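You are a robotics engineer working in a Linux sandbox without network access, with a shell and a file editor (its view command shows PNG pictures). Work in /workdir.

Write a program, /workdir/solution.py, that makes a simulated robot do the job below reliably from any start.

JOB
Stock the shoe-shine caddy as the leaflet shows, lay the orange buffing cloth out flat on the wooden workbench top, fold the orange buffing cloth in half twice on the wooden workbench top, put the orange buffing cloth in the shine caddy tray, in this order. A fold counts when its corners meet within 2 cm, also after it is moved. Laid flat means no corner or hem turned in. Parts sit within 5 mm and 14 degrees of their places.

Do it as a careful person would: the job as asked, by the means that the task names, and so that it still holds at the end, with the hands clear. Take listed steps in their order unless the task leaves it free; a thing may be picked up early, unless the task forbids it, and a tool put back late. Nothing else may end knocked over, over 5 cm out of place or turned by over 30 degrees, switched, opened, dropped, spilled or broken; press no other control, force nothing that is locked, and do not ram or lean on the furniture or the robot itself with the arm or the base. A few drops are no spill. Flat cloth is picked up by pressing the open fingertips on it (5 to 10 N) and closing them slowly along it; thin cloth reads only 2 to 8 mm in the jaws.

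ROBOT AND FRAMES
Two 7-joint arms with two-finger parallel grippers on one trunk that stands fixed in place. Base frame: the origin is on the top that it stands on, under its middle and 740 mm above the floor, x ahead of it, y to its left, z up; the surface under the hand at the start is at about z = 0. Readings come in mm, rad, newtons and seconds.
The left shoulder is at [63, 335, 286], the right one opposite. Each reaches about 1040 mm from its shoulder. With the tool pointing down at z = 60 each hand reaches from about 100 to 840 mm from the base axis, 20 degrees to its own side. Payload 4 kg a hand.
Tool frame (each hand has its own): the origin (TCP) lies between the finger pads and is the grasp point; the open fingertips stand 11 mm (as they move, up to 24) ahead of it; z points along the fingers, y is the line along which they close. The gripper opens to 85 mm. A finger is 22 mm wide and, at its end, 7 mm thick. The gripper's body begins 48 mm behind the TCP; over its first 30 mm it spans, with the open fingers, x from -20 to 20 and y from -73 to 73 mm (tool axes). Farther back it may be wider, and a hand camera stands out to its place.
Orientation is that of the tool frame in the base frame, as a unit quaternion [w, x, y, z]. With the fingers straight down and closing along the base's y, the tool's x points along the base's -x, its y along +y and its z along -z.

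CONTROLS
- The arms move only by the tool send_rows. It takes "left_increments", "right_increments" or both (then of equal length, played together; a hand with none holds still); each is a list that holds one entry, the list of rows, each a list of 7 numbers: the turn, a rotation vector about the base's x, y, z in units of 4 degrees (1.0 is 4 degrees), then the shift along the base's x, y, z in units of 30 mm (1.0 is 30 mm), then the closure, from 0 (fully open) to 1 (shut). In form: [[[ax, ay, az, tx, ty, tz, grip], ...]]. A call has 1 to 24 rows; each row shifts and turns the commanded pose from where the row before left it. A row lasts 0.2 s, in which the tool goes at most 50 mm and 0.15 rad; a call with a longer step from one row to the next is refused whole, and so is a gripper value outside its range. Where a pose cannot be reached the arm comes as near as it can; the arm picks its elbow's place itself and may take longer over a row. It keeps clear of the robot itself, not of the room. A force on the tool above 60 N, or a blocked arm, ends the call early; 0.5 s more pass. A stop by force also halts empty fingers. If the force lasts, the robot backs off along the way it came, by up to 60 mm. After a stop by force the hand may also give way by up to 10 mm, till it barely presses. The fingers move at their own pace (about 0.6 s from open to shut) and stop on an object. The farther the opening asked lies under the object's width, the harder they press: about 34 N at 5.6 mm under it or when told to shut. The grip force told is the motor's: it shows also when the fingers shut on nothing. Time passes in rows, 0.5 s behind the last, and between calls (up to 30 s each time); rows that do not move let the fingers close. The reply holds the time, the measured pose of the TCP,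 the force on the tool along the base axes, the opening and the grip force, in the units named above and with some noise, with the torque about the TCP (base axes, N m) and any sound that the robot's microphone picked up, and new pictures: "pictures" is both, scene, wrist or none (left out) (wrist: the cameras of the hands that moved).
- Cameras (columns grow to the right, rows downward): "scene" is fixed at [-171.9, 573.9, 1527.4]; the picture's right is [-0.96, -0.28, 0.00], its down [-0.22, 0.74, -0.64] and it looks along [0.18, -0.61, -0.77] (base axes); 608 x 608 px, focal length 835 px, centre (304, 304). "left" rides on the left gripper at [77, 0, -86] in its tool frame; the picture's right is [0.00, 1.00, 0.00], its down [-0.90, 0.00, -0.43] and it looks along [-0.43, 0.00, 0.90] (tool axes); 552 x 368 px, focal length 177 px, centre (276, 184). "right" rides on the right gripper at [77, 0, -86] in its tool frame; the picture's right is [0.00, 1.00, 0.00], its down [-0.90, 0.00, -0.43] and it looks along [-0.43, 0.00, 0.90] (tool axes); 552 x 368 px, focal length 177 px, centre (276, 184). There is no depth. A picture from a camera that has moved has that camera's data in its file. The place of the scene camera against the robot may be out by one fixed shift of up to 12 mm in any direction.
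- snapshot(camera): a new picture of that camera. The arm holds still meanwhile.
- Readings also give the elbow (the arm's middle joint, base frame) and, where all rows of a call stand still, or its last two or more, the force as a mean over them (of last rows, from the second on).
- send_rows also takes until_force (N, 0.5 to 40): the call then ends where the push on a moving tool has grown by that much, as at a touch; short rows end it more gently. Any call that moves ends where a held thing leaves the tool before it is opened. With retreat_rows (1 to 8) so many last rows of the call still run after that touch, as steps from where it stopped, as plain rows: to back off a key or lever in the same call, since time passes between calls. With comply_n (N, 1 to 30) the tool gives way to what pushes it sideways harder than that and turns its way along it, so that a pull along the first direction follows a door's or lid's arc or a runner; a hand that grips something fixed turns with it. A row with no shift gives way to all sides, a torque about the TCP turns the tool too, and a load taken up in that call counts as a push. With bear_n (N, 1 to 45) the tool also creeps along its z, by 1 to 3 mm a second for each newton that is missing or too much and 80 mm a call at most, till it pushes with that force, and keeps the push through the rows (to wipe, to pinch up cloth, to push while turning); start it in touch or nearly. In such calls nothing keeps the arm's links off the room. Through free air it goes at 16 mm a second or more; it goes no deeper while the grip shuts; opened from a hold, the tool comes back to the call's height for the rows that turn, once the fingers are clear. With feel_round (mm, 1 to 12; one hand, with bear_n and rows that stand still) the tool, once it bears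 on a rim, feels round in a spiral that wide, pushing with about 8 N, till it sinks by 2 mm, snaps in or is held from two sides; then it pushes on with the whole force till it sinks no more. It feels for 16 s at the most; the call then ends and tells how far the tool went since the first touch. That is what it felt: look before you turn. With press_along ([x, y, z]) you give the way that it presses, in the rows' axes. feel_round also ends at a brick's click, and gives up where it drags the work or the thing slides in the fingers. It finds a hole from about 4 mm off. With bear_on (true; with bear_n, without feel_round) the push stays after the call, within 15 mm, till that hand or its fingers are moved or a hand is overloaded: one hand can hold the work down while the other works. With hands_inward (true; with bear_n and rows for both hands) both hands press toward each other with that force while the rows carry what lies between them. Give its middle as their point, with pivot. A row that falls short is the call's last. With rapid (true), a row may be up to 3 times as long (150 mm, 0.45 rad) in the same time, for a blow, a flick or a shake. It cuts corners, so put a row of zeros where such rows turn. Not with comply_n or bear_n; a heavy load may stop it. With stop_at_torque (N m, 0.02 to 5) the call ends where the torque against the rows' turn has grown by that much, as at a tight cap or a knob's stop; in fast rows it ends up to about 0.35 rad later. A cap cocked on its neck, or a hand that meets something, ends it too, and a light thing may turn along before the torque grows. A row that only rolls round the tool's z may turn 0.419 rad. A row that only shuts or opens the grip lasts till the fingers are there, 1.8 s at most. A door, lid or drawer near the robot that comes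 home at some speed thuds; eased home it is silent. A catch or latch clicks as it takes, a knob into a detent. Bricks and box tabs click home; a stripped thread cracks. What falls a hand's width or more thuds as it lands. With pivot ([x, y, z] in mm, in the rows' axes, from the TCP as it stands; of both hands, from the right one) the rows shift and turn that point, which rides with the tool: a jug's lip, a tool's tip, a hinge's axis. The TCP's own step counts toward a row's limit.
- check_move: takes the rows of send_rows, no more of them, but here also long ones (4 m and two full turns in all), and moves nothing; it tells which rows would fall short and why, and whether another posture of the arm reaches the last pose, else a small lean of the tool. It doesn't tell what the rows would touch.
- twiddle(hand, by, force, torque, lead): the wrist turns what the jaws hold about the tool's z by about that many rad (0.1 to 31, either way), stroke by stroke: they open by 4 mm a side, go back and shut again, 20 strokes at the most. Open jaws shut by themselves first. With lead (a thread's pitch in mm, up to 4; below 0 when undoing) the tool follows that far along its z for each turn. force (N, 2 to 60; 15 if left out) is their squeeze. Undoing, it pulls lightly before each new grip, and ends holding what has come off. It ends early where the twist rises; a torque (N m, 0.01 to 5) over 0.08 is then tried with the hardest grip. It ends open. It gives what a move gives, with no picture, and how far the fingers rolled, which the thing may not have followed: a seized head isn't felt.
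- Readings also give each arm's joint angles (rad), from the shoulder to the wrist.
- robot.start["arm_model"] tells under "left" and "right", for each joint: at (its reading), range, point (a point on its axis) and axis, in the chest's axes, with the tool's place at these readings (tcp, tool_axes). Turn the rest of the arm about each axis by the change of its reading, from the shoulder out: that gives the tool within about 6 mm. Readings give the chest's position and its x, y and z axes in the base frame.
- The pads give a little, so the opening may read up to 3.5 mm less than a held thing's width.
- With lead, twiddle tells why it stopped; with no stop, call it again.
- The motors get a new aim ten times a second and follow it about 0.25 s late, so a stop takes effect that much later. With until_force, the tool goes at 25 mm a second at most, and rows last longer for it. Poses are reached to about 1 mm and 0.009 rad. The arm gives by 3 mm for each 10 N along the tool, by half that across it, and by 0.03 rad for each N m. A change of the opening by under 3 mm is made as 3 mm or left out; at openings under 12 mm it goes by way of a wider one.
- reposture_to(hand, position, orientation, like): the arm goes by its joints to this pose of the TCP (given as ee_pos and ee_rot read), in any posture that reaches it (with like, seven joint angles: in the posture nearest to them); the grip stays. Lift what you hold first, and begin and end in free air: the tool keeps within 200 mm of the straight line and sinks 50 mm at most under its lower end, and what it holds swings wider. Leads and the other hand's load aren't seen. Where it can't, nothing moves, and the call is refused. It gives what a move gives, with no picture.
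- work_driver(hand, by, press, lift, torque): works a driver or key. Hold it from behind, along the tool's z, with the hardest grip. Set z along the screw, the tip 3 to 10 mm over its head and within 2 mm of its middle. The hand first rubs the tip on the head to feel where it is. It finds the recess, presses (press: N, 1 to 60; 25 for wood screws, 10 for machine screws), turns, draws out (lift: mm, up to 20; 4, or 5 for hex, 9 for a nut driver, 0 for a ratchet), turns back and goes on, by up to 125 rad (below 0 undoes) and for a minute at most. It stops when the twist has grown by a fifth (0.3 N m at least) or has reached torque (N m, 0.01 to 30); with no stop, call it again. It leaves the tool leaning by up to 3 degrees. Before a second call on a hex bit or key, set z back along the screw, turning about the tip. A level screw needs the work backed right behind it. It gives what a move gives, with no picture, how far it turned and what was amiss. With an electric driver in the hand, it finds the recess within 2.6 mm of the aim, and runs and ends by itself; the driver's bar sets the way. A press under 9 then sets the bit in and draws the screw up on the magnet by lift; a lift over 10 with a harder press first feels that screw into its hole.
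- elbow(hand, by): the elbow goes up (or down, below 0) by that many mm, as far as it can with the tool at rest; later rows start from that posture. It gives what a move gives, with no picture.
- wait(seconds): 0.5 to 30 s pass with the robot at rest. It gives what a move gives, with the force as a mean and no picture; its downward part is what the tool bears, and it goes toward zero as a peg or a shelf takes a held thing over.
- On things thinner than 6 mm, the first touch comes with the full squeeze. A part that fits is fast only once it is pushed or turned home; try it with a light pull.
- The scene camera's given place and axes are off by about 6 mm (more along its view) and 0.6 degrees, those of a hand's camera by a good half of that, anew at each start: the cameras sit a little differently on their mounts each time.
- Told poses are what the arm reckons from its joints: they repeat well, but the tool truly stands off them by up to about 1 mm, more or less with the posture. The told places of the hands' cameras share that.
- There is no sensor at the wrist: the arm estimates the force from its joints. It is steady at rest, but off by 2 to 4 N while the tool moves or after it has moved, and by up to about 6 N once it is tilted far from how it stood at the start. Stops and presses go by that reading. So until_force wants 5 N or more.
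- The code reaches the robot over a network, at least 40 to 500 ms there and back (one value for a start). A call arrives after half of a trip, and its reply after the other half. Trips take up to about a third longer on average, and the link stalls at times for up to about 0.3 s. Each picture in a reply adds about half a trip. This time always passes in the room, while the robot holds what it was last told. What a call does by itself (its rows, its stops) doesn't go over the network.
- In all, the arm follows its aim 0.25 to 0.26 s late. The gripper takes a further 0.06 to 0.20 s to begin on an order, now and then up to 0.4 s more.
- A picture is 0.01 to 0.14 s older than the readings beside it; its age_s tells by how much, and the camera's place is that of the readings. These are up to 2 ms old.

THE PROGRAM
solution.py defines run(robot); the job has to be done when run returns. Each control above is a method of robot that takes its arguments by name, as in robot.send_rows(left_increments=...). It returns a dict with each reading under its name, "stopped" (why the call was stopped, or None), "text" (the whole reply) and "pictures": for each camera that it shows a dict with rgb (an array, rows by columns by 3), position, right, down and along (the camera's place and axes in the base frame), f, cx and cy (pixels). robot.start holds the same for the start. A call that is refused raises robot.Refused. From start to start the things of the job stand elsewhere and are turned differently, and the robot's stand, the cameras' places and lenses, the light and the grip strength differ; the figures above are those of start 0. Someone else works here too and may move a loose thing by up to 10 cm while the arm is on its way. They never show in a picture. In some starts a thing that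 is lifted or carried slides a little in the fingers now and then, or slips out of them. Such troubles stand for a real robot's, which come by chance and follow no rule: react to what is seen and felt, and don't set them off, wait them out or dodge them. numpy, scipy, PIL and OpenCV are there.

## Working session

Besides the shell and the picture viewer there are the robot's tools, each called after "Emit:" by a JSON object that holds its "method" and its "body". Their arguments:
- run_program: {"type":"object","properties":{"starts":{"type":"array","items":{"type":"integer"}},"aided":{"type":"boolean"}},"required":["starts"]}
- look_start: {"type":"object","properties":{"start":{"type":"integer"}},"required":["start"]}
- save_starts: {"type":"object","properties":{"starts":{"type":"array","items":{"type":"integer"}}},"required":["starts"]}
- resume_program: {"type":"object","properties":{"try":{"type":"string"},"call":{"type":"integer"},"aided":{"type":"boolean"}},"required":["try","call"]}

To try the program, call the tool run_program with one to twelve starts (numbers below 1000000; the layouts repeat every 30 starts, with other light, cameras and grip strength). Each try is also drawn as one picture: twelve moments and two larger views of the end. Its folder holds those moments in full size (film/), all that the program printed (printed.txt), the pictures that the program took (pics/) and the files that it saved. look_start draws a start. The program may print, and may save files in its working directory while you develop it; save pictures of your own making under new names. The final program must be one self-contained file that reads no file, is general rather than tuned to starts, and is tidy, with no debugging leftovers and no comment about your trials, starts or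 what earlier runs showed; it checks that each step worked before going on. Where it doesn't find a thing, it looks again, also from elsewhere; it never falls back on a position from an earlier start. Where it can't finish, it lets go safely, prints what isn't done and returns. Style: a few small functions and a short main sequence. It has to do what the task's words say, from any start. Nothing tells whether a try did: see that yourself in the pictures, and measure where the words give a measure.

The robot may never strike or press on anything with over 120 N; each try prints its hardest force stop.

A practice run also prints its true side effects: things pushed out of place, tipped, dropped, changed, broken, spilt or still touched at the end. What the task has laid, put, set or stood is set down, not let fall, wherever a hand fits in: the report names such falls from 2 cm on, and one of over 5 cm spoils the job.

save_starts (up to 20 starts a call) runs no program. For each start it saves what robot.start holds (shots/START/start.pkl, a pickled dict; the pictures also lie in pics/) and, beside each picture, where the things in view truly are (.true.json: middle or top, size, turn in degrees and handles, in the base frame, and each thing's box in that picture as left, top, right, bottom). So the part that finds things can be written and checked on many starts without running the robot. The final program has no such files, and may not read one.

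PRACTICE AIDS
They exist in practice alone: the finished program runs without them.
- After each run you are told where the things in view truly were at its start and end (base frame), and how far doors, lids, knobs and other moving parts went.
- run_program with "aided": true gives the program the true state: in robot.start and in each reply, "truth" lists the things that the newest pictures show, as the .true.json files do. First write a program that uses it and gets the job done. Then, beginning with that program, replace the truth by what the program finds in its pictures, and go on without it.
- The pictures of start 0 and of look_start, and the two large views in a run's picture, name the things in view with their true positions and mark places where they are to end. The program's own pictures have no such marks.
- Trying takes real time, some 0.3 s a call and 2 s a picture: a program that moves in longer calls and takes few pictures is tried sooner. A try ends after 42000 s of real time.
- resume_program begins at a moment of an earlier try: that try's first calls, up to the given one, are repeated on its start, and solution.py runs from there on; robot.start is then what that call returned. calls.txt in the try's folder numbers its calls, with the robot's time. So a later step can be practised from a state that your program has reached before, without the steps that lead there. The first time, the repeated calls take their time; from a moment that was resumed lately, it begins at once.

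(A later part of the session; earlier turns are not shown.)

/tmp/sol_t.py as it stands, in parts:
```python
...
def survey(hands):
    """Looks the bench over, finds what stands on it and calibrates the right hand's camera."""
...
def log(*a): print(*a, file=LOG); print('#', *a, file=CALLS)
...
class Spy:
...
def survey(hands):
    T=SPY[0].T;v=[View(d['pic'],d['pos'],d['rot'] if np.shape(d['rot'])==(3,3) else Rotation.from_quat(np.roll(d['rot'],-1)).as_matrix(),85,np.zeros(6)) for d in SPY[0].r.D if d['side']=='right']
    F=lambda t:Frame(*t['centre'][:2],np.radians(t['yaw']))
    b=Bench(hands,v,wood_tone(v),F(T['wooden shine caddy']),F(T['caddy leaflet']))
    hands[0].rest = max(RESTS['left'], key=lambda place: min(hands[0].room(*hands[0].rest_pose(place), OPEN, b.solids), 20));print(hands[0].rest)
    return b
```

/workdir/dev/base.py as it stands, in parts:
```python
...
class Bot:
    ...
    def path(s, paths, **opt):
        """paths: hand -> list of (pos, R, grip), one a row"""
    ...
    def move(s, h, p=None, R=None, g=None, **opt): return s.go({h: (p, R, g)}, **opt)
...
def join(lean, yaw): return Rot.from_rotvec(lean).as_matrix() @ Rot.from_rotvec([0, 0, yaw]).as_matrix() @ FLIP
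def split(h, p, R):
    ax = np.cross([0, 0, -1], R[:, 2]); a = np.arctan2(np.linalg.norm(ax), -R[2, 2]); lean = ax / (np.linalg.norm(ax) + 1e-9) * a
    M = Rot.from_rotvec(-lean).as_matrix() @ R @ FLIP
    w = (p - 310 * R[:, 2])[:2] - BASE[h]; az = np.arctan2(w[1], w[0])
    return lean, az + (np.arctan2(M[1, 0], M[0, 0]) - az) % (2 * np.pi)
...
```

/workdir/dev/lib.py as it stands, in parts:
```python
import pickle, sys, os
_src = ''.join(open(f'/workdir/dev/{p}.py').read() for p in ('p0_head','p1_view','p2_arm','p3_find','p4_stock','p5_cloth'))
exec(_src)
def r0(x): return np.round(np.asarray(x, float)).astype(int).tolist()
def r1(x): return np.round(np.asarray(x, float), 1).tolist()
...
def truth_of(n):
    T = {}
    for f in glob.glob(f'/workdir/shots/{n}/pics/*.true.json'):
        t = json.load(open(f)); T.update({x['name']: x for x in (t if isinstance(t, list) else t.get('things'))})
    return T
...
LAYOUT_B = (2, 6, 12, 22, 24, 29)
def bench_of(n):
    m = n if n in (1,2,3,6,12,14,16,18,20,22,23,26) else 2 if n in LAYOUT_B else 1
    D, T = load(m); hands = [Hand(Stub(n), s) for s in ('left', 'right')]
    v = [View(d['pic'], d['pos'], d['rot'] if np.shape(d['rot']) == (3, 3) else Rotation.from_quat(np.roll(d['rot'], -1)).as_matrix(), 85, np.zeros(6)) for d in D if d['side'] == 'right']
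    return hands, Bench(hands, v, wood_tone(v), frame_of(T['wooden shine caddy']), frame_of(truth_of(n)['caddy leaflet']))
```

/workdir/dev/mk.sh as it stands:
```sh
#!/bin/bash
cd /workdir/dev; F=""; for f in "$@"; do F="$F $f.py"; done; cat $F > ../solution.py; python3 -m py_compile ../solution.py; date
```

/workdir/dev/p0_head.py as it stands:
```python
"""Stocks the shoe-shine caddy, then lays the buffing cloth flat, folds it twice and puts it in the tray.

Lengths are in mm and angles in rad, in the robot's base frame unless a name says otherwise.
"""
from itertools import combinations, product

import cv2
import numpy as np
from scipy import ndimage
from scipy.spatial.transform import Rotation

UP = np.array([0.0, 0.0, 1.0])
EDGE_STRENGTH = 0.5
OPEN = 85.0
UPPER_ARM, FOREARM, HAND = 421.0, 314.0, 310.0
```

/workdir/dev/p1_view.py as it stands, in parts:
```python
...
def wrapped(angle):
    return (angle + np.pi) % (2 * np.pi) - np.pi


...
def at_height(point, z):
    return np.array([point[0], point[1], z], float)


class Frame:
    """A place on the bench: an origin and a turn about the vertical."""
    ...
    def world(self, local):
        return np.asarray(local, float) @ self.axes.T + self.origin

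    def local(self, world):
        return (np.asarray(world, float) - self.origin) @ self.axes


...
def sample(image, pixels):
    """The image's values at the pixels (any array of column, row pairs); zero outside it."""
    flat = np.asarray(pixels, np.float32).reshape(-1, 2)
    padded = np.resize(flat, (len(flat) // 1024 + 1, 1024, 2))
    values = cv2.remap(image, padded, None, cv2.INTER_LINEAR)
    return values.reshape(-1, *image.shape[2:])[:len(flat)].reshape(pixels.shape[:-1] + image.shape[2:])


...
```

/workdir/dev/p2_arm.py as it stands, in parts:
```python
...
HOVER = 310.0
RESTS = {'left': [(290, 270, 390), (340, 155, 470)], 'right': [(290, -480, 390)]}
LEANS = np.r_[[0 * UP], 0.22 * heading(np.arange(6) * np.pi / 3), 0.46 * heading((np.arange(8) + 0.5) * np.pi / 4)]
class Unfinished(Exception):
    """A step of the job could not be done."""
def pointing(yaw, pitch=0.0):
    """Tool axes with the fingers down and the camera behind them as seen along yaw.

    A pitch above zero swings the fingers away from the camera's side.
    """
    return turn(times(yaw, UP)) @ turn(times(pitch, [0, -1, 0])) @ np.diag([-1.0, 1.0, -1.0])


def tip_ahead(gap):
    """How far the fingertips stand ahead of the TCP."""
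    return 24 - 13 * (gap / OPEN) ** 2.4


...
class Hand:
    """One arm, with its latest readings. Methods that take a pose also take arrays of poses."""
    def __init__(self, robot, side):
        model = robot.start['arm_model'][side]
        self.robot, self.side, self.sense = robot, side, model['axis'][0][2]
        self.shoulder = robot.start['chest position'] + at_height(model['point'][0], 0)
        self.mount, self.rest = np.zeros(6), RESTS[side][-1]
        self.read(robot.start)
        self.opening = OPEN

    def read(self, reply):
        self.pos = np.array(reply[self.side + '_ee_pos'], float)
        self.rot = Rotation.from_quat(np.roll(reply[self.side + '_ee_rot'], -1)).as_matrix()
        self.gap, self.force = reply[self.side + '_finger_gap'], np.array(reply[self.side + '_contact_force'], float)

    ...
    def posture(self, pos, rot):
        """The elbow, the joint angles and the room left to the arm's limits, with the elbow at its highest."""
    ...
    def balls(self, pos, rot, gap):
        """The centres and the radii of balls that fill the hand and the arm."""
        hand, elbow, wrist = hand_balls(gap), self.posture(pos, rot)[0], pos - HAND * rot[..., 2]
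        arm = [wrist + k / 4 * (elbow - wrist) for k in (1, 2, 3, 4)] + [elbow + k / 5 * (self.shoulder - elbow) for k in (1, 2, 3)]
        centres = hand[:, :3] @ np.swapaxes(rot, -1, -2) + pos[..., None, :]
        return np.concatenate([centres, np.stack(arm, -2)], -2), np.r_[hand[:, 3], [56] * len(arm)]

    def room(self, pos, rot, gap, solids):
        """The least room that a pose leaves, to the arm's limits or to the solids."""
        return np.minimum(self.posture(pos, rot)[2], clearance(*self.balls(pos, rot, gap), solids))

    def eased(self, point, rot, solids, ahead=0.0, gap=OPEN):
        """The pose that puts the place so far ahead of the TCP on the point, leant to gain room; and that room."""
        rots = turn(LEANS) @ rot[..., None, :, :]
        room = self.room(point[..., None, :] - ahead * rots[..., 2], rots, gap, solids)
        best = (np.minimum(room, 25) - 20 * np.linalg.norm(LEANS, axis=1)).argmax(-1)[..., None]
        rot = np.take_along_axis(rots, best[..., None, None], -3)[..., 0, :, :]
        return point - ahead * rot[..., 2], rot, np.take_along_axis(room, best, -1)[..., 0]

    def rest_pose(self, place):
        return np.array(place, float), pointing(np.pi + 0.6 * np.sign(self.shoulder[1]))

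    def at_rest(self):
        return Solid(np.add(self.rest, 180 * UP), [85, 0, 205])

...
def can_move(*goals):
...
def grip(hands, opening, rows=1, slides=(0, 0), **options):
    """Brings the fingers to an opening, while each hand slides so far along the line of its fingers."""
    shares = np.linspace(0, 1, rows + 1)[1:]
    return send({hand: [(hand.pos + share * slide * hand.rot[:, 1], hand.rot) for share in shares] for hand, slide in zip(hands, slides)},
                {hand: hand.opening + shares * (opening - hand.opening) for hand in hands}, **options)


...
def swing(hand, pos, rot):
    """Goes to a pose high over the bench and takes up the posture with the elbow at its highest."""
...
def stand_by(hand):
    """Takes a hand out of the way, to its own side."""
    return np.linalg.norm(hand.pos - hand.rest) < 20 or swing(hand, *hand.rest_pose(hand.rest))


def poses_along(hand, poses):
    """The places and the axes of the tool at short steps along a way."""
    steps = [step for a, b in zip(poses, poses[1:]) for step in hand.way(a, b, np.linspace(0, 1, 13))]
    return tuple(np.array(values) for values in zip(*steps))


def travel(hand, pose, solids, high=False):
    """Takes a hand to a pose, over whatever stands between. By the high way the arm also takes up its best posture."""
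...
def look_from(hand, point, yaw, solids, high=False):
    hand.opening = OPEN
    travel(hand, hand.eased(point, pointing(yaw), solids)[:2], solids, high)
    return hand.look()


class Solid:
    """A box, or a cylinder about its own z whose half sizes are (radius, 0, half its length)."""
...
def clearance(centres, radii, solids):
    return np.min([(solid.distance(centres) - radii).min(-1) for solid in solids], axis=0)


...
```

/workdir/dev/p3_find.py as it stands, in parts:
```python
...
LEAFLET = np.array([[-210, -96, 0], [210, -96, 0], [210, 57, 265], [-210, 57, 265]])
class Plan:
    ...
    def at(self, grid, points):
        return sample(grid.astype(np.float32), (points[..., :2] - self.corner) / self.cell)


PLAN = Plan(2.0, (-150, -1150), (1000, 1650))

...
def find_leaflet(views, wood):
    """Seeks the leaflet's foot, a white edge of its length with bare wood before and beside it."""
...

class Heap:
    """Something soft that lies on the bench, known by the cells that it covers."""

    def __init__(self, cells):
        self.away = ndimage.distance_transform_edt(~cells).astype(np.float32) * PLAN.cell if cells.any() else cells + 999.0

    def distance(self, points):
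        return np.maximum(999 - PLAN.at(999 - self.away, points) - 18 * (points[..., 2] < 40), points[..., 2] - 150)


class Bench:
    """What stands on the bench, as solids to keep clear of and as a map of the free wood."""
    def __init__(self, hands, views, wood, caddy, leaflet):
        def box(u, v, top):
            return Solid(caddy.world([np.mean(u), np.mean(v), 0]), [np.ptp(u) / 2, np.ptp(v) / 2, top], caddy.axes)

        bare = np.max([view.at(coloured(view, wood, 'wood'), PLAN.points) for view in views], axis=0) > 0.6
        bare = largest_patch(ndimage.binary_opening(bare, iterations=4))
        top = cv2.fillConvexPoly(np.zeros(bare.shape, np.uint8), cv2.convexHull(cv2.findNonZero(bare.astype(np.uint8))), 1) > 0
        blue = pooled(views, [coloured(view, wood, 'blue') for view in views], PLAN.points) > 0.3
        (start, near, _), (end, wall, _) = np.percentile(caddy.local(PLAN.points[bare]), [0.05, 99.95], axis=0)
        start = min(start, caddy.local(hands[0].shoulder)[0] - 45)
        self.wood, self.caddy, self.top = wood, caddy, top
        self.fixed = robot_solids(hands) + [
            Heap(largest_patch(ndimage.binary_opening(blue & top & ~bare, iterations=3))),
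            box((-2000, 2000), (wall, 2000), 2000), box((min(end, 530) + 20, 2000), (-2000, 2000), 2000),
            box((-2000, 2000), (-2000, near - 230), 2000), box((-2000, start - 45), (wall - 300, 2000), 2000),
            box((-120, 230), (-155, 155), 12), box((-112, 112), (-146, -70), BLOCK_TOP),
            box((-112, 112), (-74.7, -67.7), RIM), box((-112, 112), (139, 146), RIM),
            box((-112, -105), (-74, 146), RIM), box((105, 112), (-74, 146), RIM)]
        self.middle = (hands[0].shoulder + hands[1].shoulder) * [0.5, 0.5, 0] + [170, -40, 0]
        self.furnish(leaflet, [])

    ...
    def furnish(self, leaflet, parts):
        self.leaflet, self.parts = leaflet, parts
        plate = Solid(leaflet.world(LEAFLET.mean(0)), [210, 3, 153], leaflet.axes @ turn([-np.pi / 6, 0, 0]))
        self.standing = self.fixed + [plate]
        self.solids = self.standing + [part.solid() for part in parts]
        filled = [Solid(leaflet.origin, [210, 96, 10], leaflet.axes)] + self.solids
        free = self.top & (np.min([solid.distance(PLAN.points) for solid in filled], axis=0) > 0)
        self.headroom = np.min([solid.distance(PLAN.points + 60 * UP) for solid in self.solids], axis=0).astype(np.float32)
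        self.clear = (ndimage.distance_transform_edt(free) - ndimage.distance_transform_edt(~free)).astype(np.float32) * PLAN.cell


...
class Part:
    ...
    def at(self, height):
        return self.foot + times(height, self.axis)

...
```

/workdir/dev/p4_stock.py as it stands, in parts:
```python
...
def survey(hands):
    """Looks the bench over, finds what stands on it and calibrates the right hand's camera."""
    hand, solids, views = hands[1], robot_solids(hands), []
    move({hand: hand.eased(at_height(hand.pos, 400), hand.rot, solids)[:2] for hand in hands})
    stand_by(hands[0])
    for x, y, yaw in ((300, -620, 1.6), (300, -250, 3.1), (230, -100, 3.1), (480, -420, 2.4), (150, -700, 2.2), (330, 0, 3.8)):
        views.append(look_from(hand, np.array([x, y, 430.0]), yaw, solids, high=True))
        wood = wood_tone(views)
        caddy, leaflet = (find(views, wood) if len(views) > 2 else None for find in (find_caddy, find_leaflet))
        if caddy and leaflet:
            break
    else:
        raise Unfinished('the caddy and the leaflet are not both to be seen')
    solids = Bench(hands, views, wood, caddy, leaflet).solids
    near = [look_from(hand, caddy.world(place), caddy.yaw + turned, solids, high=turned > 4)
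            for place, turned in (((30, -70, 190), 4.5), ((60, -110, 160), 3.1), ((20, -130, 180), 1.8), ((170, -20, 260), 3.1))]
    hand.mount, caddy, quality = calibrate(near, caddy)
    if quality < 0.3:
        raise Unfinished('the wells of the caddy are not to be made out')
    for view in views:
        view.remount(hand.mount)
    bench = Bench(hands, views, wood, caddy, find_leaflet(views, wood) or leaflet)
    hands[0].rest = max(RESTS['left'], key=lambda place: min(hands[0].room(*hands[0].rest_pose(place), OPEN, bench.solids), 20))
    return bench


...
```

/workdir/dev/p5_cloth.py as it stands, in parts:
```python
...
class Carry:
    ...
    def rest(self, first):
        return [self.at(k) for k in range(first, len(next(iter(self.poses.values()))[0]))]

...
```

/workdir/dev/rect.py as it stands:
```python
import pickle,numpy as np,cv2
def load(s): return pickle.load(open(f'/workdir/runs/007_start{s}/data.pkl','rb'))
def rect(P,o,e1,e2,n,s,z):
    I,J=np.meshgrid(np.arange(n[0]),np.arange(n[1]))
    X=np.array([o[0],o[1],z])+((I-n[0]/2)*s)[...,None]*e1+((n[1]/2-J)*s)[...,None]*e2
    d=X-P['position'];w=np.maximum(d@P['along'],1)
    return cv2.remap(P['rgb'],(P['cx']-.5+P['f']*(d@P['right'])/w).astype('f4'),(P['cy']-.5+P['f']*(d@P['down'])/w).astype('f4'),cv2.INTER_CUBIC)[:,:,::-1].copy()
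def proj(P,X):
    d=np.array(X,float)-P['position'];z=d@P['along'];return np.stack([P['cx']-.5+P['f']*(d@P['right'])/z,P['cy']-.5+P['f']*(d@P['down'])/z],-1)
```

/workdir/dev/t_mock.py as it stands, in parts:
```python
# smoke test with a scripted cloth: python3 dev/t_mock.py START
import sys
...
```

```bash
cd /workdir; cat > dev/p4b_leaflet.py <<'PY'


# ---------------------------------------------------------------- making room

def look_for_leaflet(hand, bench, guess):
    """Brings the leaflet's place up to date."""
    views = []
    for u in (-190, 90, -330, 200):
        point = guess.world([u, -110, 400])
        views.append(look_from(hand, point, guess.yaw - np.pi / 2, bench.fixed, high=True))
        leaflet = len(views) > 1 and find_leaflet(views, bench.wood)
        if leaflet:
            note('leaflet', leaflet, guess, views)
            return bench.furnish(leaflet, bench.parts)
    raise Unfinished('the leaflet is not to be seen')


def slides_of(hand, start, goal, solids):
    """For each way to set the fingertips on an end of the leaflet's foot, the places and poses that the arm can follow."""
    states = np.linspace([*start.origin[:2], start.yaw], [*goal.origin[:2], start.yaw + wrapped(goal.yaw - start.yaw)], 13)
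    for end, flip in product((-1, 1), (1, -1)):
        rot = pointing(np.pi / 2 + end * flip * np.pi / 2, flip * 0.45)
        pos = [end * 194, 40, 2] + 11 * np.sin(0.45) * UP - tip_ahead(64) * rot[:, 2]
        steps = [(place, (place.world(pos), place.axes @ rot)) for place in (Frame(*state) for state in states)]
        yield list(takewhile(lambda step: hand.room(*step[1], 64, solids) > 6, steps))


def slide_leaflet(hands, bench, goal, within):
    """Slides the leaflet by its foot to the goal, in as many goes as that takes."""
    hand, place, idle = hands[1], bench.leaflet, [hands[0].at_rest()]
    stand_by(hands[0])
    for _ in range(6):
        look_for_leaflet(hand, bench, place)
        if np.linalg.norm(bench.leaflet.world(LEAFLET) - goal.world(LEAFLET), axis=1).max() < within:
            return
        for steps in sorted(filter(None, slides_of(hand, bench.leaflet, goal, bench.fixed + idle)), key=len, reverse=True):
            (pos, rot), hand.opening = steps[0][1], 64
            if (hand.room(pos, rot, 64, bench.solids) > 6 and travel(hand, (pos - 60 * rot[:, 2], rot), bench.solids + idle, high=True)
                    and can_move({hand: (pos, rot)}, {hand: steps[-1][1]})):
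                break
        else:
            break
        if move({hand: (pos + 4 * UP, rot)}, step=8) and grip([hand], 64, rows=5, bear_n=22, press_along=[0, 0, -1]):
            place, (end, turned) = steps[-1]
            move({hand: (at_height(end, hand.pos[2]), turned)}, step=16, bear_n=22, press_along=[0, 0, -1])
        move({hand: (hand.pos + 15 * UP, hand.rot)}, {hand: (hand.pos + 15 * UP - 70 * hand.rot[:, 2], hand.rot)}, step=10)
    raise Unfinished('the leaflet cannot be slid to its place')
PY
sed -i 's/from itertools import combinations, product/from itertools import combinations, product, takewhile/' dev/p0_head.py
sed -i 's/PLAN = Plan(2.0, (-150, -1150), (1000, 1650))/PLAN = Plan(2.0, (-150, -1150), (1120, 1650))/' dev/p3_find.py
cat > dev/x_leaf.py <<'PY'

def note(tag, x, *more):
    t = SPY[0].T['caddy leaflet']; f = lambda F: (*r0(F.origin[:2]), r1(np.degrees(wrapped(F.yaw))))
    log(tag, round(SPY[0].t), 'seen', f(x), 'expected', f(more[0]), 'true', t['centre'], t['yaw'], t['tilt'])
    DATA.append(dict(tag=tag, T=dict(SPY[0].T), views=[(v.picture, v.pos, v.rot, v.gap) for v in more[1]]))
def run(robot):
    spy = Spy(robot); hands = [Hand(spy, s) for s in ('left', 'right')]; bench = None
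    try:
        bench = survey(hands); home = bench.leaflet
        slide_leaflet(hands, bench, Frame(*bench.caddy.world([190, 350, 0])[:2], bench.caddy.yaw), 70)
        slide_leaflet(hands, bench, home, 25)
    except Exception:
        import traceback; log(traceback.format_exc()[-400:])
    if bench: pickle.dump((DATA, hands[1].mount, bench.wood, [*bench.caddy.origin[:2], bench.caddy.yaw]), open('data.pkl', 'wb'))
PY
sed -i "s/'p4_stock',/'p4_stock','p4b_leaflet',/" dev/lib.py
cat > /tmp/a.py <<'PY'
import sys; sys.path.insert(0,'/workdir/dev')
from lib import *
for n in (0,1,5,7,8,19,20,26,28,40,2,6,12,22,24,29):
    hands,b=bench_of(n); h=hands[1]; hands[0].rest = max(RESTS['left'], key=lambda place: min(hands[0].room(*hands[0].rest_pose(place), OPEN, b.solids), 20))
    goal=Frame(*b.caddy.world([190, 350, 0])[:2], b.caddy.yaw); S=b.fixed+[hands[0].at_rest()]
    o=[]
    for s in slides_of(h,b.leaflet,goal,S):
        if s:
            pos,rot=s[0][1]; pre=(pos-60*rot[:,2],rot); over=h.eased(at_height(pre[0],HOVER),rot,b.solids)[:2]
            o.append((len(s),r0(h.room(pos,rot,64,b.solids)),r0(h.room(*poses_along(h,[over,pre]),64,b.solids).min())))
        else: o.append(0)
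    print(n,o,[len(s) for s in slides_of(h,goal,b.leaflet,S)])
PY
python3 /tmp/a.py
```

```text
0 [(13, 20, 1), (13, -10, -26), (7, 20, 2), (7, -10, -24)] [13, 13, 0, 0]
1 [(13, 20, 2), (13, -10, -24), (6, 20, 2), (6, -10, -24)] [13, 13, 0, 0]
5 [(13, 20, 0), (13, -10, -24), (5, 20, 2), (5, -10, -25)] [13, 13, 0, 0]
7 [(13, 20, 2), (13, -10, -24), (6, 20, 1), (6, -10, -25)] [13, 13, 0, 0]
8 [0, 0, (8, 20, 2), (8, -10, -24)] [11, 12, 0, 0]
19 [0, 0, (8, 20, 2), (8, -10, -24)] [11, 11, 0, 0]
20 [(13, 20, 2), (13, -10, -24), (5, 20, 2), (5, -10, -25)] [13, 13, 0, 0]
26 [0, 0, (8, 20, 2), (8, -10, -24)] [10, 11, 0, 0]
28 [(13, 20, 2), (13, -10, -24), (7, 20, 2), (7, -10, -24)] [13, 13, 0, 0]
40 [(13, 20, 1), (13, -10, -26), (7, 20, 2), (7, -10, -24)] [13, 13, 0, 0]
2 [(13, 15, -10), (13, -10, -24), 0, 0] [13, 13, 0, 0]
6 [(13, 20, 2), (13, -10, -24), 0, 0] [13, 13, 0, 0]
12 [0, 0, (3, 20, 1), (3, -10, -24)] [11, 11, 0, 0]
22 [0, 0, (3, 20, 1), (3, -10, -24)] [11, 12, 0, 0]
24 [0, (13, -10, -24), (2, 20, -3), (2, -10, -25)] [12, 13, 0, 0]
29 [0, 0, (2, 20, -1), (2, -10, -26)] [12, 12, 0, 0]
```

```bash
cd /workdir; cat > /tmp/a.py <<'PY'
import sys; sys.path.insert(0,'/workdir/dev')
from lib import *
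for n in (8,26,12,22,24,29):
    hands,b=bench_of(n); h=hands[1]; hands[0].rest = max(RESTS['left'], key=lambda place: min(hands[0].room(*hands[0].rest_pose(place), OPEN, b.solids), 20))
    S=b.fixed+[hands[0].at_rest()]; end,flip=-1,1
    rot = pointing(np.pi / 2 + end * flip * np.pi / 2, flip * 0.45); pos = [end * 194, 40, 2] + 11 * np.sin(0.45) * UP - tip_ahead(64) * rot[:, 2]
    P,R=b.leaflet.world(pos),b.leaflet.axes@rot; B=h.balls(P,R,64); T=truth_of(n)
    print(n,hands[0].rest,r0(P),r1(h.posture(P,R)[1]),r0(h.posture(P,R)[2]),[(i,r0(clearance(*B,[s]))) for i,s in enumerate(S) if clearance(*B,[s])<30],[(t['centre'],t.get('size'),t.get('top_z')) for k,t in T.items() if 'shirt' in k])
PY
python3 /tmp/a.py
```

```text
8 (290, 270, 390) [469, -88, 22] [0.7, 0.9, 0.0, 1.4, 0.1, 1.1, 0.9] 142 [(5, -27)] [([482.0, 143.0, 44.0], None, 144.0)]
26 (290, 270, 390) [480, -54, 22] [0.8, 1.0, 0.0, 1.3, 0.1, 1.2, 0.8] 125 [(5, -28)] [([482.0, 143.0, 44.0], None, 144.0)]
12 (340, 155, 470) [330, 8, 22] [1.2, 0.8, 0.0, 1.8, 0.2, 0.8, 1.1] 183 [(5, -27)] []
22 (340, 155, 470) [338, 17, 22] [1.2, 0.9, 0.0, 1.7, 0.2, 0.9, 1.0] 175 [(5, -27), (16, 27)] []
24 (340, 155, 470) [364, 5, 22] [1.1, 0.8, 0.0, 1.7, 0.2, 0.8, 1.1] 182 [(5, -15), (16, 25)] []
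29 (340, 155, 470) [454, -13, 22] [0.9, 0.9, 0.0, 1.5, 0.2, 1.0, 1.1] 161 [(16, 0)] []
```

```bash
cd /workdir; python3 - <<'PY'
import re
p='dev/p3_find.py'; s=open(p).read()
s=s.replace('''class Heap:
    """Something soft that lies on the bench, known by the cells that it covers."""

    def __init__(self, cells):
        self.away = ndimage.distance_transform_edt(~cells).astype(np.float32) * PLAN.cell if cells.any() else cells + 999.0

    def distance(self, points):
        return np.maximum(999 - PLAN.at(999 - self.away, points) - 18 * (points[..., 2] < 40), points[..., 2] - 150)
''','''def depth_in(cells):
    """How far each cell of the plan lies inside these cells; below zero outside them."""
    return (ndimage.distance_transform_edt(cells) - ndimage.distance_transform_edt(~cells)).astype(np.float32) * PLAN.cell


class Heap:
    """Something soft that lies on the bench, known by the cells that it covers. It narrows toward its top."""

    def __init__(self, cells):
        self.nearness = 999 + depth_in(cells)

    def distance(self, points):
        narrower = np.interp(points[..., 2], [35, 45, 70, 150], [-18, 0, 0, 50])
        return np.maximum(999 - PLAN.at(self.nearness, points) + narrower, points[..., 2] - 150)
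''')
s=s.replace("self.clear = (ndimage.distance_transform_edt(free) - ndimage.distance_transform_edt(~free)).astype(np.float32) * PLAN.cell","self.clear = depth_in(free)")
s=s.replace("return sample(grid.astype(np.float32), (points","return sample(grid.astype(np.float32, copy=False), (points")
open(p,'w').write(s)
p='dev/p4b_leaflet.py'; s=open(p).read()
s=s.replace('''    for end, flip in product((-1, 1), (1, -1)):
        rot = pointing(np.pi / 2 + end * flip * np.pi / 2, flip * 0.45)
        pos = [end * 194, 40, 2] + 11 * np.sin(0.45) * UP - tip_ahead(64) * rot[:, 2]
''','''    for end, yaw in ((-1, 0), (1, np.pi)):
        rot = pointing(yaw, 0.4)
        pos = [end * 195, 40, 6] - tip_ahead(64) * rot[:, 2]
''')
s=s.replace('''            if (hand.room(pos, rot, 64, bench.solids) > 6 and travel(hand, (pos - 60 * rot[:, 2], rot), bench.solids + idle, high=True)
                    and can_move({hand: (pos, rot)}, {hand: steps[-1][1]})):
''','''            if travel(hand, (pos + rot @ [12, 0, -100], rot), bench.solids + idle, high=True) and can_move({hand: (pos, rot)}, {hand: steps[-1][1]}):
''')
s=s.replace("move({hand: (hand.pos + 15 * UP, hand.rot)}, {hand: (hand.pos + 15 * UP - 70 * hand.rot[:, 2], hand.rot)}, step=10)","move({hand: (hand.pos + 15 * UP, hand.rot)}, {hand: (hand.pos + hand.rot @ [12, 0, -100], hand.rot)}, step=12)")
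s=s.replace("step=8) and grip","step=12) and grip")
open(p,'w').write(s)
PY
cat > /tmp/a.py <<'PY'
import sys; sys.path.insert(0,'/workdir/dev')
from lib import *
for n in (0,8,19,26,40,2,12,22,24,29):
    hands,b=bench_of(n); h=hands[1]
    if n in (0,2,12): print([(p,r0(hands[0].room(*hands[0].rest_pose(p), OPEN, b.solids))) for p in [(290,270,390),(340,155,470),(300,155,470),(260,140,470),(300,190,520),(330,170,540),(240,110,500)]])
    hands[0].rest = (300,155,500) if n in LAYOUT_B else (290,270,390)
    goal=Frame(*b.caddy.world([190, 350, 0])[:2], b.caddy.yaw); S=b.fixed+[hands[0].at_rest()]
    o=[]
    for s in slides_of(h,b.leaflet,goal,S):
        if s:
            pos,rot=s[0][1]; pre=(pos+rot@[12,0,-100],rot); over=h.eased(at_height(pre[0],HOVER),rot,b.solids+S[-1:])[:2]
            o.append((len(s),r0(h.room(pos,rot,64,b.solids)),r0(h.room(*poses_along(h,[over,pre,(pos,rot)]),64,b.solids).min()),r0(clearance(*h.balls(*poses_along(h,[over,pre]),64),S[-1:]).min())))
        else: o.append(0)
    print(n,o,[len(s) for s in slides_of(h,goal,b.leaflet,S)])
PY
python3 /tmp/a.py
```

```text
[((290, 270, 390), 40), ((340, 155, 470), 35), ((300, 155, 470), 35), ((260, 140, 470), 35), ((300, 190, 520), 10), ((330, 170, 540), -1), ((240, 110, 500), 20)]
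0 [(13, 18, 6, 275), (8, 18, 6, 552)] [13, 0]
8 [0, (8, 18, 6, 534)] [11, 0]
19 [0, (8, 18, 6, 533)] [11, 0]
26 [0, (9, 18, 6, 526)] [11, 0]
40 [(13, 18, 6, 247), (7, 18, 6, 554)] [13, 0]
[((290, 270, 390), -33), ((340, 155, 470), 13), ((300, 155, 470), 26), ((260, 140, 470), 5), ((300, 190, 520), 10), ((330, 170, 540), -1), ((240, 110, 500), 20)]
2 [(13, 18, 6, 28), 0] [13, 0]
[((290, 270, 390), -32), ((340, 155, 470), 23), ((300, 155, 470), 26), ((260, 140, 470), 5), ((300, 190, 520), 10), ((330, 170, 540), -2), ((240, 110, 500), 20)]
12 [0, (3, 18, 6, 360)] [11, 0]
22 [0, (4, 18, 6, 366)] [12, 0]
24 [(13, 10, 6, -27), (3, 18, 6, 357)] [13, 0]
29 [(13, 18, 6, -39), (2, 18, 6, 387)] [13, 0]
```

```bash
cd /workdir; sed -i 's/\[35, 45, 70, 150\], \[-18, 0, 0, 50\]/[35, 45, 150], [-18, 0, 60]/' dev/p3_find.py; cat > /tmp/b.py <<'PY'
import sys; sys.path.insert(0,'/workdir/dev')
from lib import *
ims=[]
for n in (26,12,2,1):
    hands,b=bench_of(n); h=hands[0]
    goal=Frame(*b.caddy.world([190, 350, 0])[:2], b.caddy.yaw); L=b.leaflet; b.furnish(goal,[])
    m=b.caddy.world([-340,290,0]); P=np.array(list(product(range(100,500,30),range(-100,420,30),(390,430,470,510))),float)
    for yaw in (np.pi+.6,):
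        room=h.room(P,pointing(np.full(len(P),yaw)),OPEN,b.solids); u=b.caddy.local(P)[:,0]; k=np.argsort(np.where(room>18,u,0))[:6]; print(n,r0(m),[(r0(P[i]),r0(room[i]),r0(u[i])) for i in k])
    rot = pointing(0, 0.4); pos = [-195, 40, 6] - tip_ahead(64) * rot[:, 2]; print('  heap',r0(clearance(*hands[1].balls(L.world(pos),L.axes@rot,64),b.fixed[5:6])))
    im=np.dstack([np.clip(b.clear*1.1+20,0,255)*(b.clear>0)]*3).astype(np.uint8)
    cv2.polylines(im,[((L.world([[-210,-96,0],[210,-96,0],[210,96,0],[-210,96,0]])[:,:2]-PLAN.corner)/2).astype(np.int32)],True,(0,255,0))
    cv2.polylines(im,[((b.caddy.world([[-490,140,0],[-190,140,0],[-190,440,0],[-490,440,0]])[:,:2]-PLAN.corner)/2).astype(np.int32)],True,(0,120,255))
    ims.append(im.transpose(1,0,2)[::-1,::-1])
cv2.imwrite('/workdir/view/a.jpg',cv2.resize(np.hstack(ims[:2]),None,fx=.7,fy=.7))
PY
python3 /tmp/b.py
```

```text
26 [435, -195, 0] [([280, 410, 430], 40, -945), ([280, 410, 470], 32, -945), ([220, 410, 470], 24, -945), ([220, 410, 430], 20, -945), ([220, 410, 390], 19, -945), ([310, 410, 430], 23, -945)]
  heap -2
12 [375, -114, 0] [([130, 50, 470], 20, -629), ([100, 20, 470], 35, -629), ([100, 20, 430], 34, -629), ([100, 20, 390], 33, -629), ([160, 50, 430], 20, -607), ([130, 20, 470], 35, -607)]
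  heap -22
2 [375, -113, 0] [([130, 50, 470], 20, -628), ([100, 20, 470], 35, -628), ([100, 20, 430], 34, -628), ([100, 20, 390], 33, -628), ([160, 50, 430], 20, -607), ([130, 20, 470], 35, -607)]
  heap 39
1 [435, -195, 0] [([280, 410, 430], 40, -945), ([280, 410, 470], 32, -945), ([220, 410, 470], 24, -945), ([220, 410, 430], 20, -945), ([220, 410, 390], 19, -945), ([310, 410, 430], 19, -945)]
  heap 99
```

View /workdir/view/a.jpg

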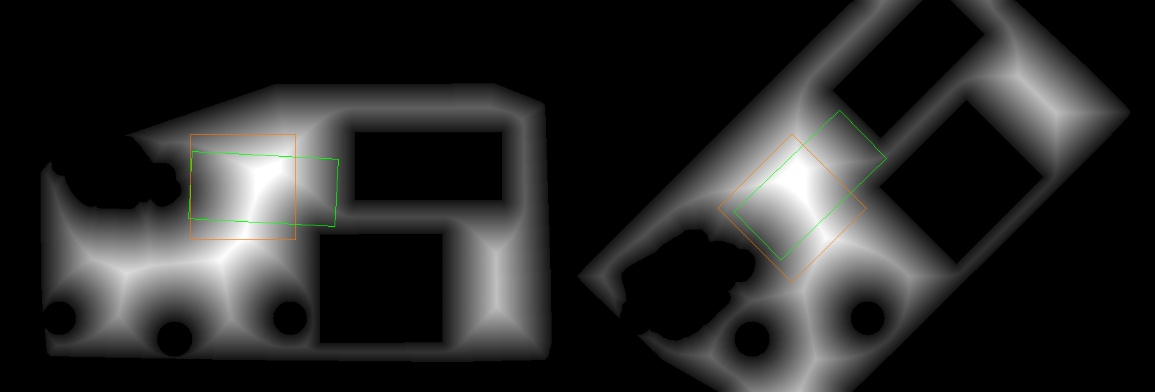

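```bash
cd /workdir; python3 - <<'PY'
p='dev/p3_find.py'; s=open(p).read()
s=s.replace('''        top = cv2.fillConvexPoly(np.zeros(bare.shape, np.uint8), cv2.convexHull(cv2.findNonZero(bare.astype(np.uint8))), 1) > 0
''','')
s=s.replace('''        self.wood, self.caddy, self.top = wood, caddy, top
''','''        self.wood, self.caddy, self.top = wood, caddy, box((start, end), (near, wall), 9).distance(PLAN.points) < 0
''').replace("blue & top & ~bare","blue & self.top & ~bare")
s=s.replace("self.middle = (hands[0].shoulder + hands[1].shoulder) * [0.5, 0.5, 0] + [170, -40, 0]","self.middle = caddy.world([-330, 240, 0])")
open(p,'w').write(s)
p='dev/p2_arm.py'; s=open(p).read()
s=s.replace("RESTS = {'left': [(290, 270, 390), (340, 155, 470)], 'right': [(290, -480, 390)]}","RESTS = {'left': (70, 25, 430, 2.3), 'right': (290, -480, 390, 2.5)}")
s=s.replace("self.mount, self.rest = np.zeros(6), RESTS[side][-1]","self.mount, self.rest = np.zeros(6), (np.array(RESTS[side][:3], float), pointing(RESTS[side][3]))")
s=s.replace('''    def rest_pose(self, place):
        return np.array(place, float), pointing(np.pi + 0.6 * np.sign(self.shoulder[1]))

''','').replace("Solid(np.add(self.rest, 180 * UP), [85, 0, 205])","Solid(self.rest[0] + 180 * UP, [85, 0, 205])")
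s=s.replace("np.linalg.norm(hand.pos - hand.rest) < 20 or swing(hand, *hand.rest_pose(hand.rest))","np.linalg.norm(hand.pos - hand.rest[0]) < 20 or swing(hand, *hand.rest)")
open(p,'w').write(s)
p='dev/p4_stock.py'; s=open(p).read()
s=s.replace('''    bench = Bench(hands, views, wood, caddy, find_leaflet(views, wood) or leaflet)
    hands[0].rest = max(RESTS['left'], key=lambda place: min(hands[0].room(*hands[0].rest_pose(place), OPEN, bench.solids), 20))
    return bench
''','''    return Bench(hands, views, wood, caddy, find_leaflet(views, wood) or leaflet)
''')
open(p,'w').write(s)
p='dev/p4b_leaflet.py'; s=open(p).read().replace("start.yaw)], 13)","start.yaw)], 31)"); open(p,'w').write(s)
p='dev/t_mock.py'; s=open(p).read(); s='\n'.join(l for l in s.split('\n') if 'RESTS' not in l); open(p,'w').write(s)
PY
cat > /tmp/a.py <<'PY'
import sys; sys.path.insert(0,'/workdir/dev')
from lib import *
for n in (0,8,26,2,12,22,24,29):
    hands,b=bench_of(n); h=hands[1]; l=hands[0]
    if n in (0,2,12): print(r0(l.pos),[(y,r0(l.room(l.rest[0],pointing(y), OPEN, b.solids)),r1(l.posture(l.rest[0],pointing(y))[1][6])) for y in (0.6,1.2,1.6,2.3)])
    goal=Frame(*b.caddy.world([190, 350, 0])[:2], b.caddy.yaw); S=b.fixed+[hands[0].at_rest()]
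    o=[]
    for s in slides_of(h,b.leaflet,goal,S):
        if s:
            pos,rot=s[0][1]; pre=(pos+rot@[12,0,-100],rot); over=h.eased(at_height(pre[0],HOVER),rot,b.solids+S[-1:])[:2]
            o.append((len(s),r0(h.room(pos,rot,64,b.solids)),r0(h.room(*poses_along(h,[over,pre,(pos,rot)]),64,b.solids).min()),r0(clearance(*h.balls(*poses_along(h,[over,pre]),64),S[-1:]).min())))
        else: o.append(0)
    print(n,o,[len(s) for s in slides_of(h,goal,b.leaflet,S)])
PY
python3 /tmp/a.py
```

```text
[457, -50, 362] [(0.6, 54, -1.0), (1.2, 54, -0.4), (1.6, 54, -0.0), (2.3, 54, 0.7)]
0 [(31, 18, 6, 167), (18, 18, 6, 290)] [31, 0]
8 [0, (20, 18, 6, 273)] [28, 0]
26 [0, (21, 18, 6, 262)] [27, 0]
[539, -73, 326] [(0.6, 29, -1.0), (1.2, 29, -0.4), (1.6, 29, -0.0), (2.3, 29, 0.7)]
2 [(31, 18, 6, -6), 0] [31, 0]
[459, -33, 361] [(0.6, 29, -1.0), (1.2, 29, -0.4), (1.6, 29, -0.0), (2.3, 29, 0.7)]
12 [0, (7, 18, 6, 239)] [29, 0]
22 [0, (8, 18, 6, 239)] [30, 0]
24 [(31, 18, 6, -16), (6, 18, 6, 231)] [31, 0]
29 [(31, 18, 6, 47), (5, 18, 6, 248)] [31, 0]
```

```bash
cd /workdir; sed -i "s/(70, 25, 430, 2.3)/(60, 15, 430, 0.6)/" dev/p2_arm.py; dev/mk.sh p0_head p1_view p2_arm p3_find p4_stock p4b_leaflet x_spy x_leaf; python3 dev/mock.py 1; cat /tmp/mock/log.txt | tail -8
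```

```text
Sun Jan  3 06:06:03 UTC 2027
calls 95 cpu 9
leaflet 88 seen (493, -381, -94.1) expected (494, -727, -90.1) true [500.0, -375.0, 133.0] -94.0 0
ne 1054, in run
    slide_leaflet(hands, bench, Frame(*bench.caddy.world([190, 350, 0])[:2], bench.caddy.yaw), 70)
    ~~~~~~~~~~~~~^^^^^^^^^^^^^^^^^^^^^^^^^^^^^^^^^^^^^^^^^^^^^^^^^^^^^^^^^^^^^^^^^^^^^^^^^^^^^^^^^
  File "/workdir/solution.py", line 1000, in slide_leaflet
    raise Unfinished('the leaflet cannot be slid to its place')
<run_path>.Unfinished: the leaflet cannot be slid to its place
```

Emit:
{"method": "run_program", "body": {"starts": [26,40,12,24,29], "aided": true}}

```text
start 26: the program ran to its end; ended at 222 s after 118 calls; force stops 0; side effects: none; picture: runs/040_start26/film.png
truly, at the start (base frame, mm): black polish tin middle [11.0, -748.0, 24.0], turned -19.0 degrees; tan polish tin middle [209.0, -782.0, 19.0], turned -93.0 degrees; leather cream bottle middle [136.0, -829.0, 18.0], turned 179.0 degrees; polish dauber middle [284.0, -700.0, 55.0], turned -166.0 degrees; orange buffing cloth middle [150.0, -144.0, 18.0], its own corners [[103.0, -138.0, 1.0], [52.0, -197.0, 22.0], [192.0, -107.0, 1.0], [168.0, -41.0, 2.0]], 24% lying open; wooden workbench top top [340.0, -340.0, 0.0], turned -90.0 degrees; shine caddy tray top [181.0, -535.0, 18.0], turned -90.0 degrees; caddy leaflet middle [430.0, -253.0, 133.0], turned -93.0 degrees; blue work t-shirt middle [482.0, 143.0, 44.0], its own corners (two of the hem, then the upper outer ends) [[388.0, 135.0, 4.0], [492.0, 162.0, 2.0], [401.0, 14.0, 12.0], [413.0, 202.0, 1.0]], the middle of its top edge [592.0, 111.0, 4.0], 12% lying open; wooden shine caddy middle [145.0, -535.0, 28.0], turned -90.0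 degrees; shining board middle [145.0, -590.0, 6.0], turned -90.0 degrees
truly, at the end (base frame, mm): black polish tin middle [11.0, -748.0, 24.0], turned -19.0 degrees; tan polish tin middle [209.0, -782.0, 19.0], turned -93.0 degrees; leather cream bottle middle [136.0, -829.0, 18.0], turned 179.0 degrees; polish dauber middle [284.0, -700.0, 55.0], turned -166.0 degrees; orange buffing cloth middle [150.0, -144.0, 18.0], its own corners [[103.0, -138.0, 1.0], [52.0, -197.0, 22.0], [192.0, -107.0, 1.0], [168.0, -41.0, 2.0]], 24% lying open; wooden workbench top top [340.0, -340.0, 0.0], turned -90.0 degrees; shine caddy tray top [181.0, -535.0, 18.0], turned -90.0 degrees; yellow polishing cloth middle [-149.0, -1271.0, 258.0], its own corners [[-294.0, -1124.0, 258.0], [-297.0, -1405.0, 258.0], [-13.0, -1413.0, 258.0], [-10.0, -1131.0, 258.0]], 100% lying open; shining board middle [145.0, -590.0, 6.0], turned -90.0 degrees

start 40: the program ran to its end; ended at 126 s after 75 calls; force stops 0; side effects: none; picture: runs/040_start40/film.png
truly, at the start (base frame, mm): black polish tin middle [4.0, -754.0, 24.0], turned -16.0 degrees; tan polish tin middle [135.0, -725.0, 24.0], turned 140.0 degrees; leather cream bottle middle [142.0, -799.0, 36.0], turned 75.0 degrees; polish dauber middle [247.0, -808.0, 13.0], turned 179.0 degrees; orange buffing cloth middle [161.0, -175.0, 21.0], its own corners [[117.0, -160.0, 1.0], [69.0, -229.0, 11.0], [207.0, -127.0, 14.0], [218.0, -66.0, 7.0]], 20% lying open; wooden workbench top top [340.0, -340.0, 0.0], turned -90.0 degrees; shine caddy tray top [181.0, -535.0, 18.0], turned -90.0 degrees; shining board middle [145.0, -590.0, 6.0], turned -90.0 degrees; wooden shine caddy middle [145.0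, -535.0, 28.0], turned -90.0 degrees; blue work t-shirt middle [482.0, 143.0, 44.0], its own corners (two of the hem, then the upper outer ends) [[388.0, 135.0, 4.0], [492.0, 162.0, 2.0], [401.0, 14.0, 12.0], [413.0, 202.0, 1.0]], the middle of its top edge [592.0, 111.0, 4.0], 12% lying open; caddy leaflet middle [504.0, -382.0, 133.0], turned -105.0 degrees
truly, at the end (base frame, mm): black polish tin middle [4.0, -754.0, 24.0], turned -16.0 degrees; tan polish tin middle [135.0, -725.0, 24.0], turned 140.0 degrees; leather cream bottle middle [142.0, -799.0, 36.0], turned 75.0 degrees; polish dauber middle [247.0, -808.0, 13.0], turned 179.0 degrees; orange buffing cloth middle [161.0, -175.0, 21.0], its own corners [[117.0, -160.0, 1.0], [69.0, -229.0, 11.0], [207.0, -127.0, 14.0], [218.0, -66.0, 7.0]], 20% lying open; wooden workbench top top [340.0, -340.0, 0.0], turned -90.0 degrees; shine caddy tray top [181.0, -535.0, 18.0], turned -90.0 degrees; caddy leaflet middle [509.0, -386.0, 133.0], turned -104.0 degrees

start 12: the program ran to its end; ended at 240 s after 120 calls; force stops 0; side effects: none; picture: runs/040_start12/film.png
truly, at the start (base frame, mm): black polish tin middle [459.0, -760.0, 24.0], turned -45.0 degrees; tan polish tin middle [552.0, -648.0, 24.0], turned 9.0 degrees; leather cream bottle middle [560.0, -793.0, 36.0], turned -106.0 degrees; polish dauber middle [691.0, -554.0, 13.0], turned -67.0 degrees; orange buffing cloth middle [216.0, -225.0, 23.0], its own corners [[162.0, -225.0, 1.0], [163.0, -310.0, 12.0], [217.0, -160.0, 25.0], [189.0, -111.0, 1.0]], 21% lying open; wooden workbench top top [410.0, -283.0, 0.0], turned -45.0 degrees; shine caddy tray top [436.0, -533.0, 18.0], turned -45.0 degrees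; caddy leaflet middle [441.0, -165.0, 133.0], turned -46.0 degrees; wooden shine caddy middle [410.0, -559.0, 28.0], turned -45.0 degrees; shining board middle [449.0, -598.0, 6.0], turned -45.0 degrees
truly, at the end (base frame, mm): black polish tin middle [458.0, -760.0, 24.0], turned -45.0 degrees; tan polish tin middle [551.0, -648.0, 24.0], turned 9.0 degrees; leather cream bottle middle [560.0, -793.0, 36.0], turned -106.0 degrees; polish dauber middle [749.0, -704.0, 13.0], turned -109.0 degrees; orange buffing cloth middle [216.0, -225.0, 23.0], its own corners [[162.0, -225.0, 1.0], [163.0, -310.0, 12.0], [217.0, -160.0, 25.0], [189.0, -111.0, 1.0]], 21% lying open; wooden workbench top top [410.0, -283.0, 0.0], turned -45.0 degrees; shine caddy tray top [435.0, -533.0, 18.0], turned -45.0 degrees; caddy leaflet middle [695.0, -452.0, 133.0], turned -52.0 degrees; wooden shine caddy middle [410.0, -559.0, 28.0], turned -45.0 degrees; shining board middle [449.0, -598.0, 6.0], turned -45.0 degrees; blue work t-shirt middle [169.0, 159.0, 44.0], its own corners (two of the hem, then the upper outer ends) [[108.0, 87.0, 4.0], [163.0, 180.0, 2.0], [203.0, 11.0, 12.0], [78.0, 152.0, 1.0]], the middle of its top edge [270.0, 214.0, 4.0], 12% lying open

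start 24: the program ran to its end; ended at 262 s after 119 calls; force stops 0; side effects: none; picture: runs/040_start24/film.png
truly, at the start (base frame, mm): black polish tin middle [497.0, -811.0, 21.0], turned -48.0 degrees; tan polish tin middle [581.0, -752.0, 12.0], turned 31.0 degrees; leather cream bottle middle [569.0, -624.0, 48.0], turned -92.0 degrees; polish dauber middle [644.0, -629.0, 55.0], turned -121.0 degrees; orange buffing cloth middle [237.0, -191.0, 21.0], its own corners [[175.0, -187.0, 1.0], [172.0, -270.0, 18.0], [278.0, -135.0, 1.0], [237.0, -92.0, 2.0]], 22% lying open; wooden workbench top top [410.0, -283.0, 0.0], turned -45.0 degrees; shine caddy tray top [436.0, -533.0, 18.0], turned -45.0 degrees; wooden shine caddy middle [410.0, -559.0, 28.0], turned -45.0 degrees; shining board middle [449.0, -598.0, 6.0], turned -45.0 degrees; caddy leaflet middle [472.0, -170.0, 133.0], turned -47.0 degrees
truly, at the end (base frame, mm): black polish tin middle [497.0, -811.0, 21.0], turned -48.0 degrees; tan polish tin middle [581.0, -752.0, 12.0], turned 31.0 degrees; leather cream bottle middle [569.0, -624.0, 48.0], turned -92.0 degrees; polish dauber middle [644.0, -629.0, 55.0], turned -121.0 degrees; orange buffing cloth middle [237.0, -191.0, 21.0], its own corners [[175.0, -187.0, 1.0], [172.0, -270.0, 18.0], [278.0, -135.0, 1.0], [237.0, -91.0, 2.0]], 23% lying open; wooden workbench top top [410.0, -283.0, 0.0], turned -45.0 degrees; shine caddy tray top [436.0, -533.0, 18.0], turned -45.0 degrees; wooden shine caddy middle [410.0, -559.0, 28.0], turned -45.0 degrees; shining board middle [449.0, -598.0, 6.0], turned -45.0 degrees; blue work t-shirt middle [169.0, 159.0, 44.0], its own corners (two of the hem, then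 the upper outer ends) [[108.0, 87.0, 4.0], [163.0, 180.0, 2.0], [203.0, 11.0, 12.0], [78.0, 152.0, 1.0]], the middle of its top edge [270.0, 214.0, 4.0], 12% lying open

start 29: the program ran to its end; ended at 228 s after 90 calls; force stops 0; side effects: none; picture: runs/040_start29/film.png
truly, at the start (base frame, mm): black polish tin middle [456.0, -797.0, 24.0], turned -75.0 degrees; tan polish tin middle [582.0, -745.0, 18.0], turned -108.0 degrees; leather cream bottle middle [613.0, -660.0, 48.0], turned -159.0 degrees; polish dauber middle [610.0, -571.0, 55.0], turned 130.0 degrees; orange buffing cloth middle [213.0, -196.0, 21.0], its own corners [[155.0, -193.0, 1.0], [152.0, -270.0, 18.0], [233.0, -142.0, 2.0], [204.0, -107.0, 1.0]], 22% lying open; wooden workbench top top [410.0, -283.0, 0.0], turned -45.0 degrees; shine caddy tray top [436.0, -533.0, 18.0], turned -45.0 degrees; caddy leaflet middle [520.0, -208.0, 133.0], turned -60.0 degrees; wooden shine caddy middle [410.0, -558.0, 28.0], turned -45.0 degrees; shining board middle [449.0, -597.0, 6.0], turned -45.0 degrees
truly, at the end (base frame, mm): black polish tin middle [456.0, -797.0, 24.0], turned -76.0 degrees; tan polish tin middle [581.0, -746.0, 18.0], turned -107.0 degrees; leather cream bottle middle [612.0, -661.0, 48.0], turned -159.0 degrees; polish dauber middle [610.0, -572.0, 55.0], turned 130.0 degrees; orange buffing cloth middle [213.0, -196.0, 21.0], its own corners [[155.0, -193.0, 1.0], [152.0, -270.0, 18.0], [233.0, -142.0, 2.0], [204.0, -107.0, 1.0]], 22% lying open; wooden workbench top top [410.0, -283.0, 0.0], turned -45.0 degrees; shine caddy tray top [436.0, -534.0, 18.0], turned -45.0 degrees; caddy leaflet middle [666.0, -411.0, 133.0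], turned -54.0 degrees; blue work t-shirt middle [169.0, 159.0, 44.0], its own corners (two of the hem, then the upper outer ends) [[108.0, 87.0, 4.0], [163.0, 180.0, 2.0], [203.0, 11.0, 12.0], [78.0, 152.0, 1.0]], the middle of its top edge [270.0, 214.0, 4.0], 12% lying open
```

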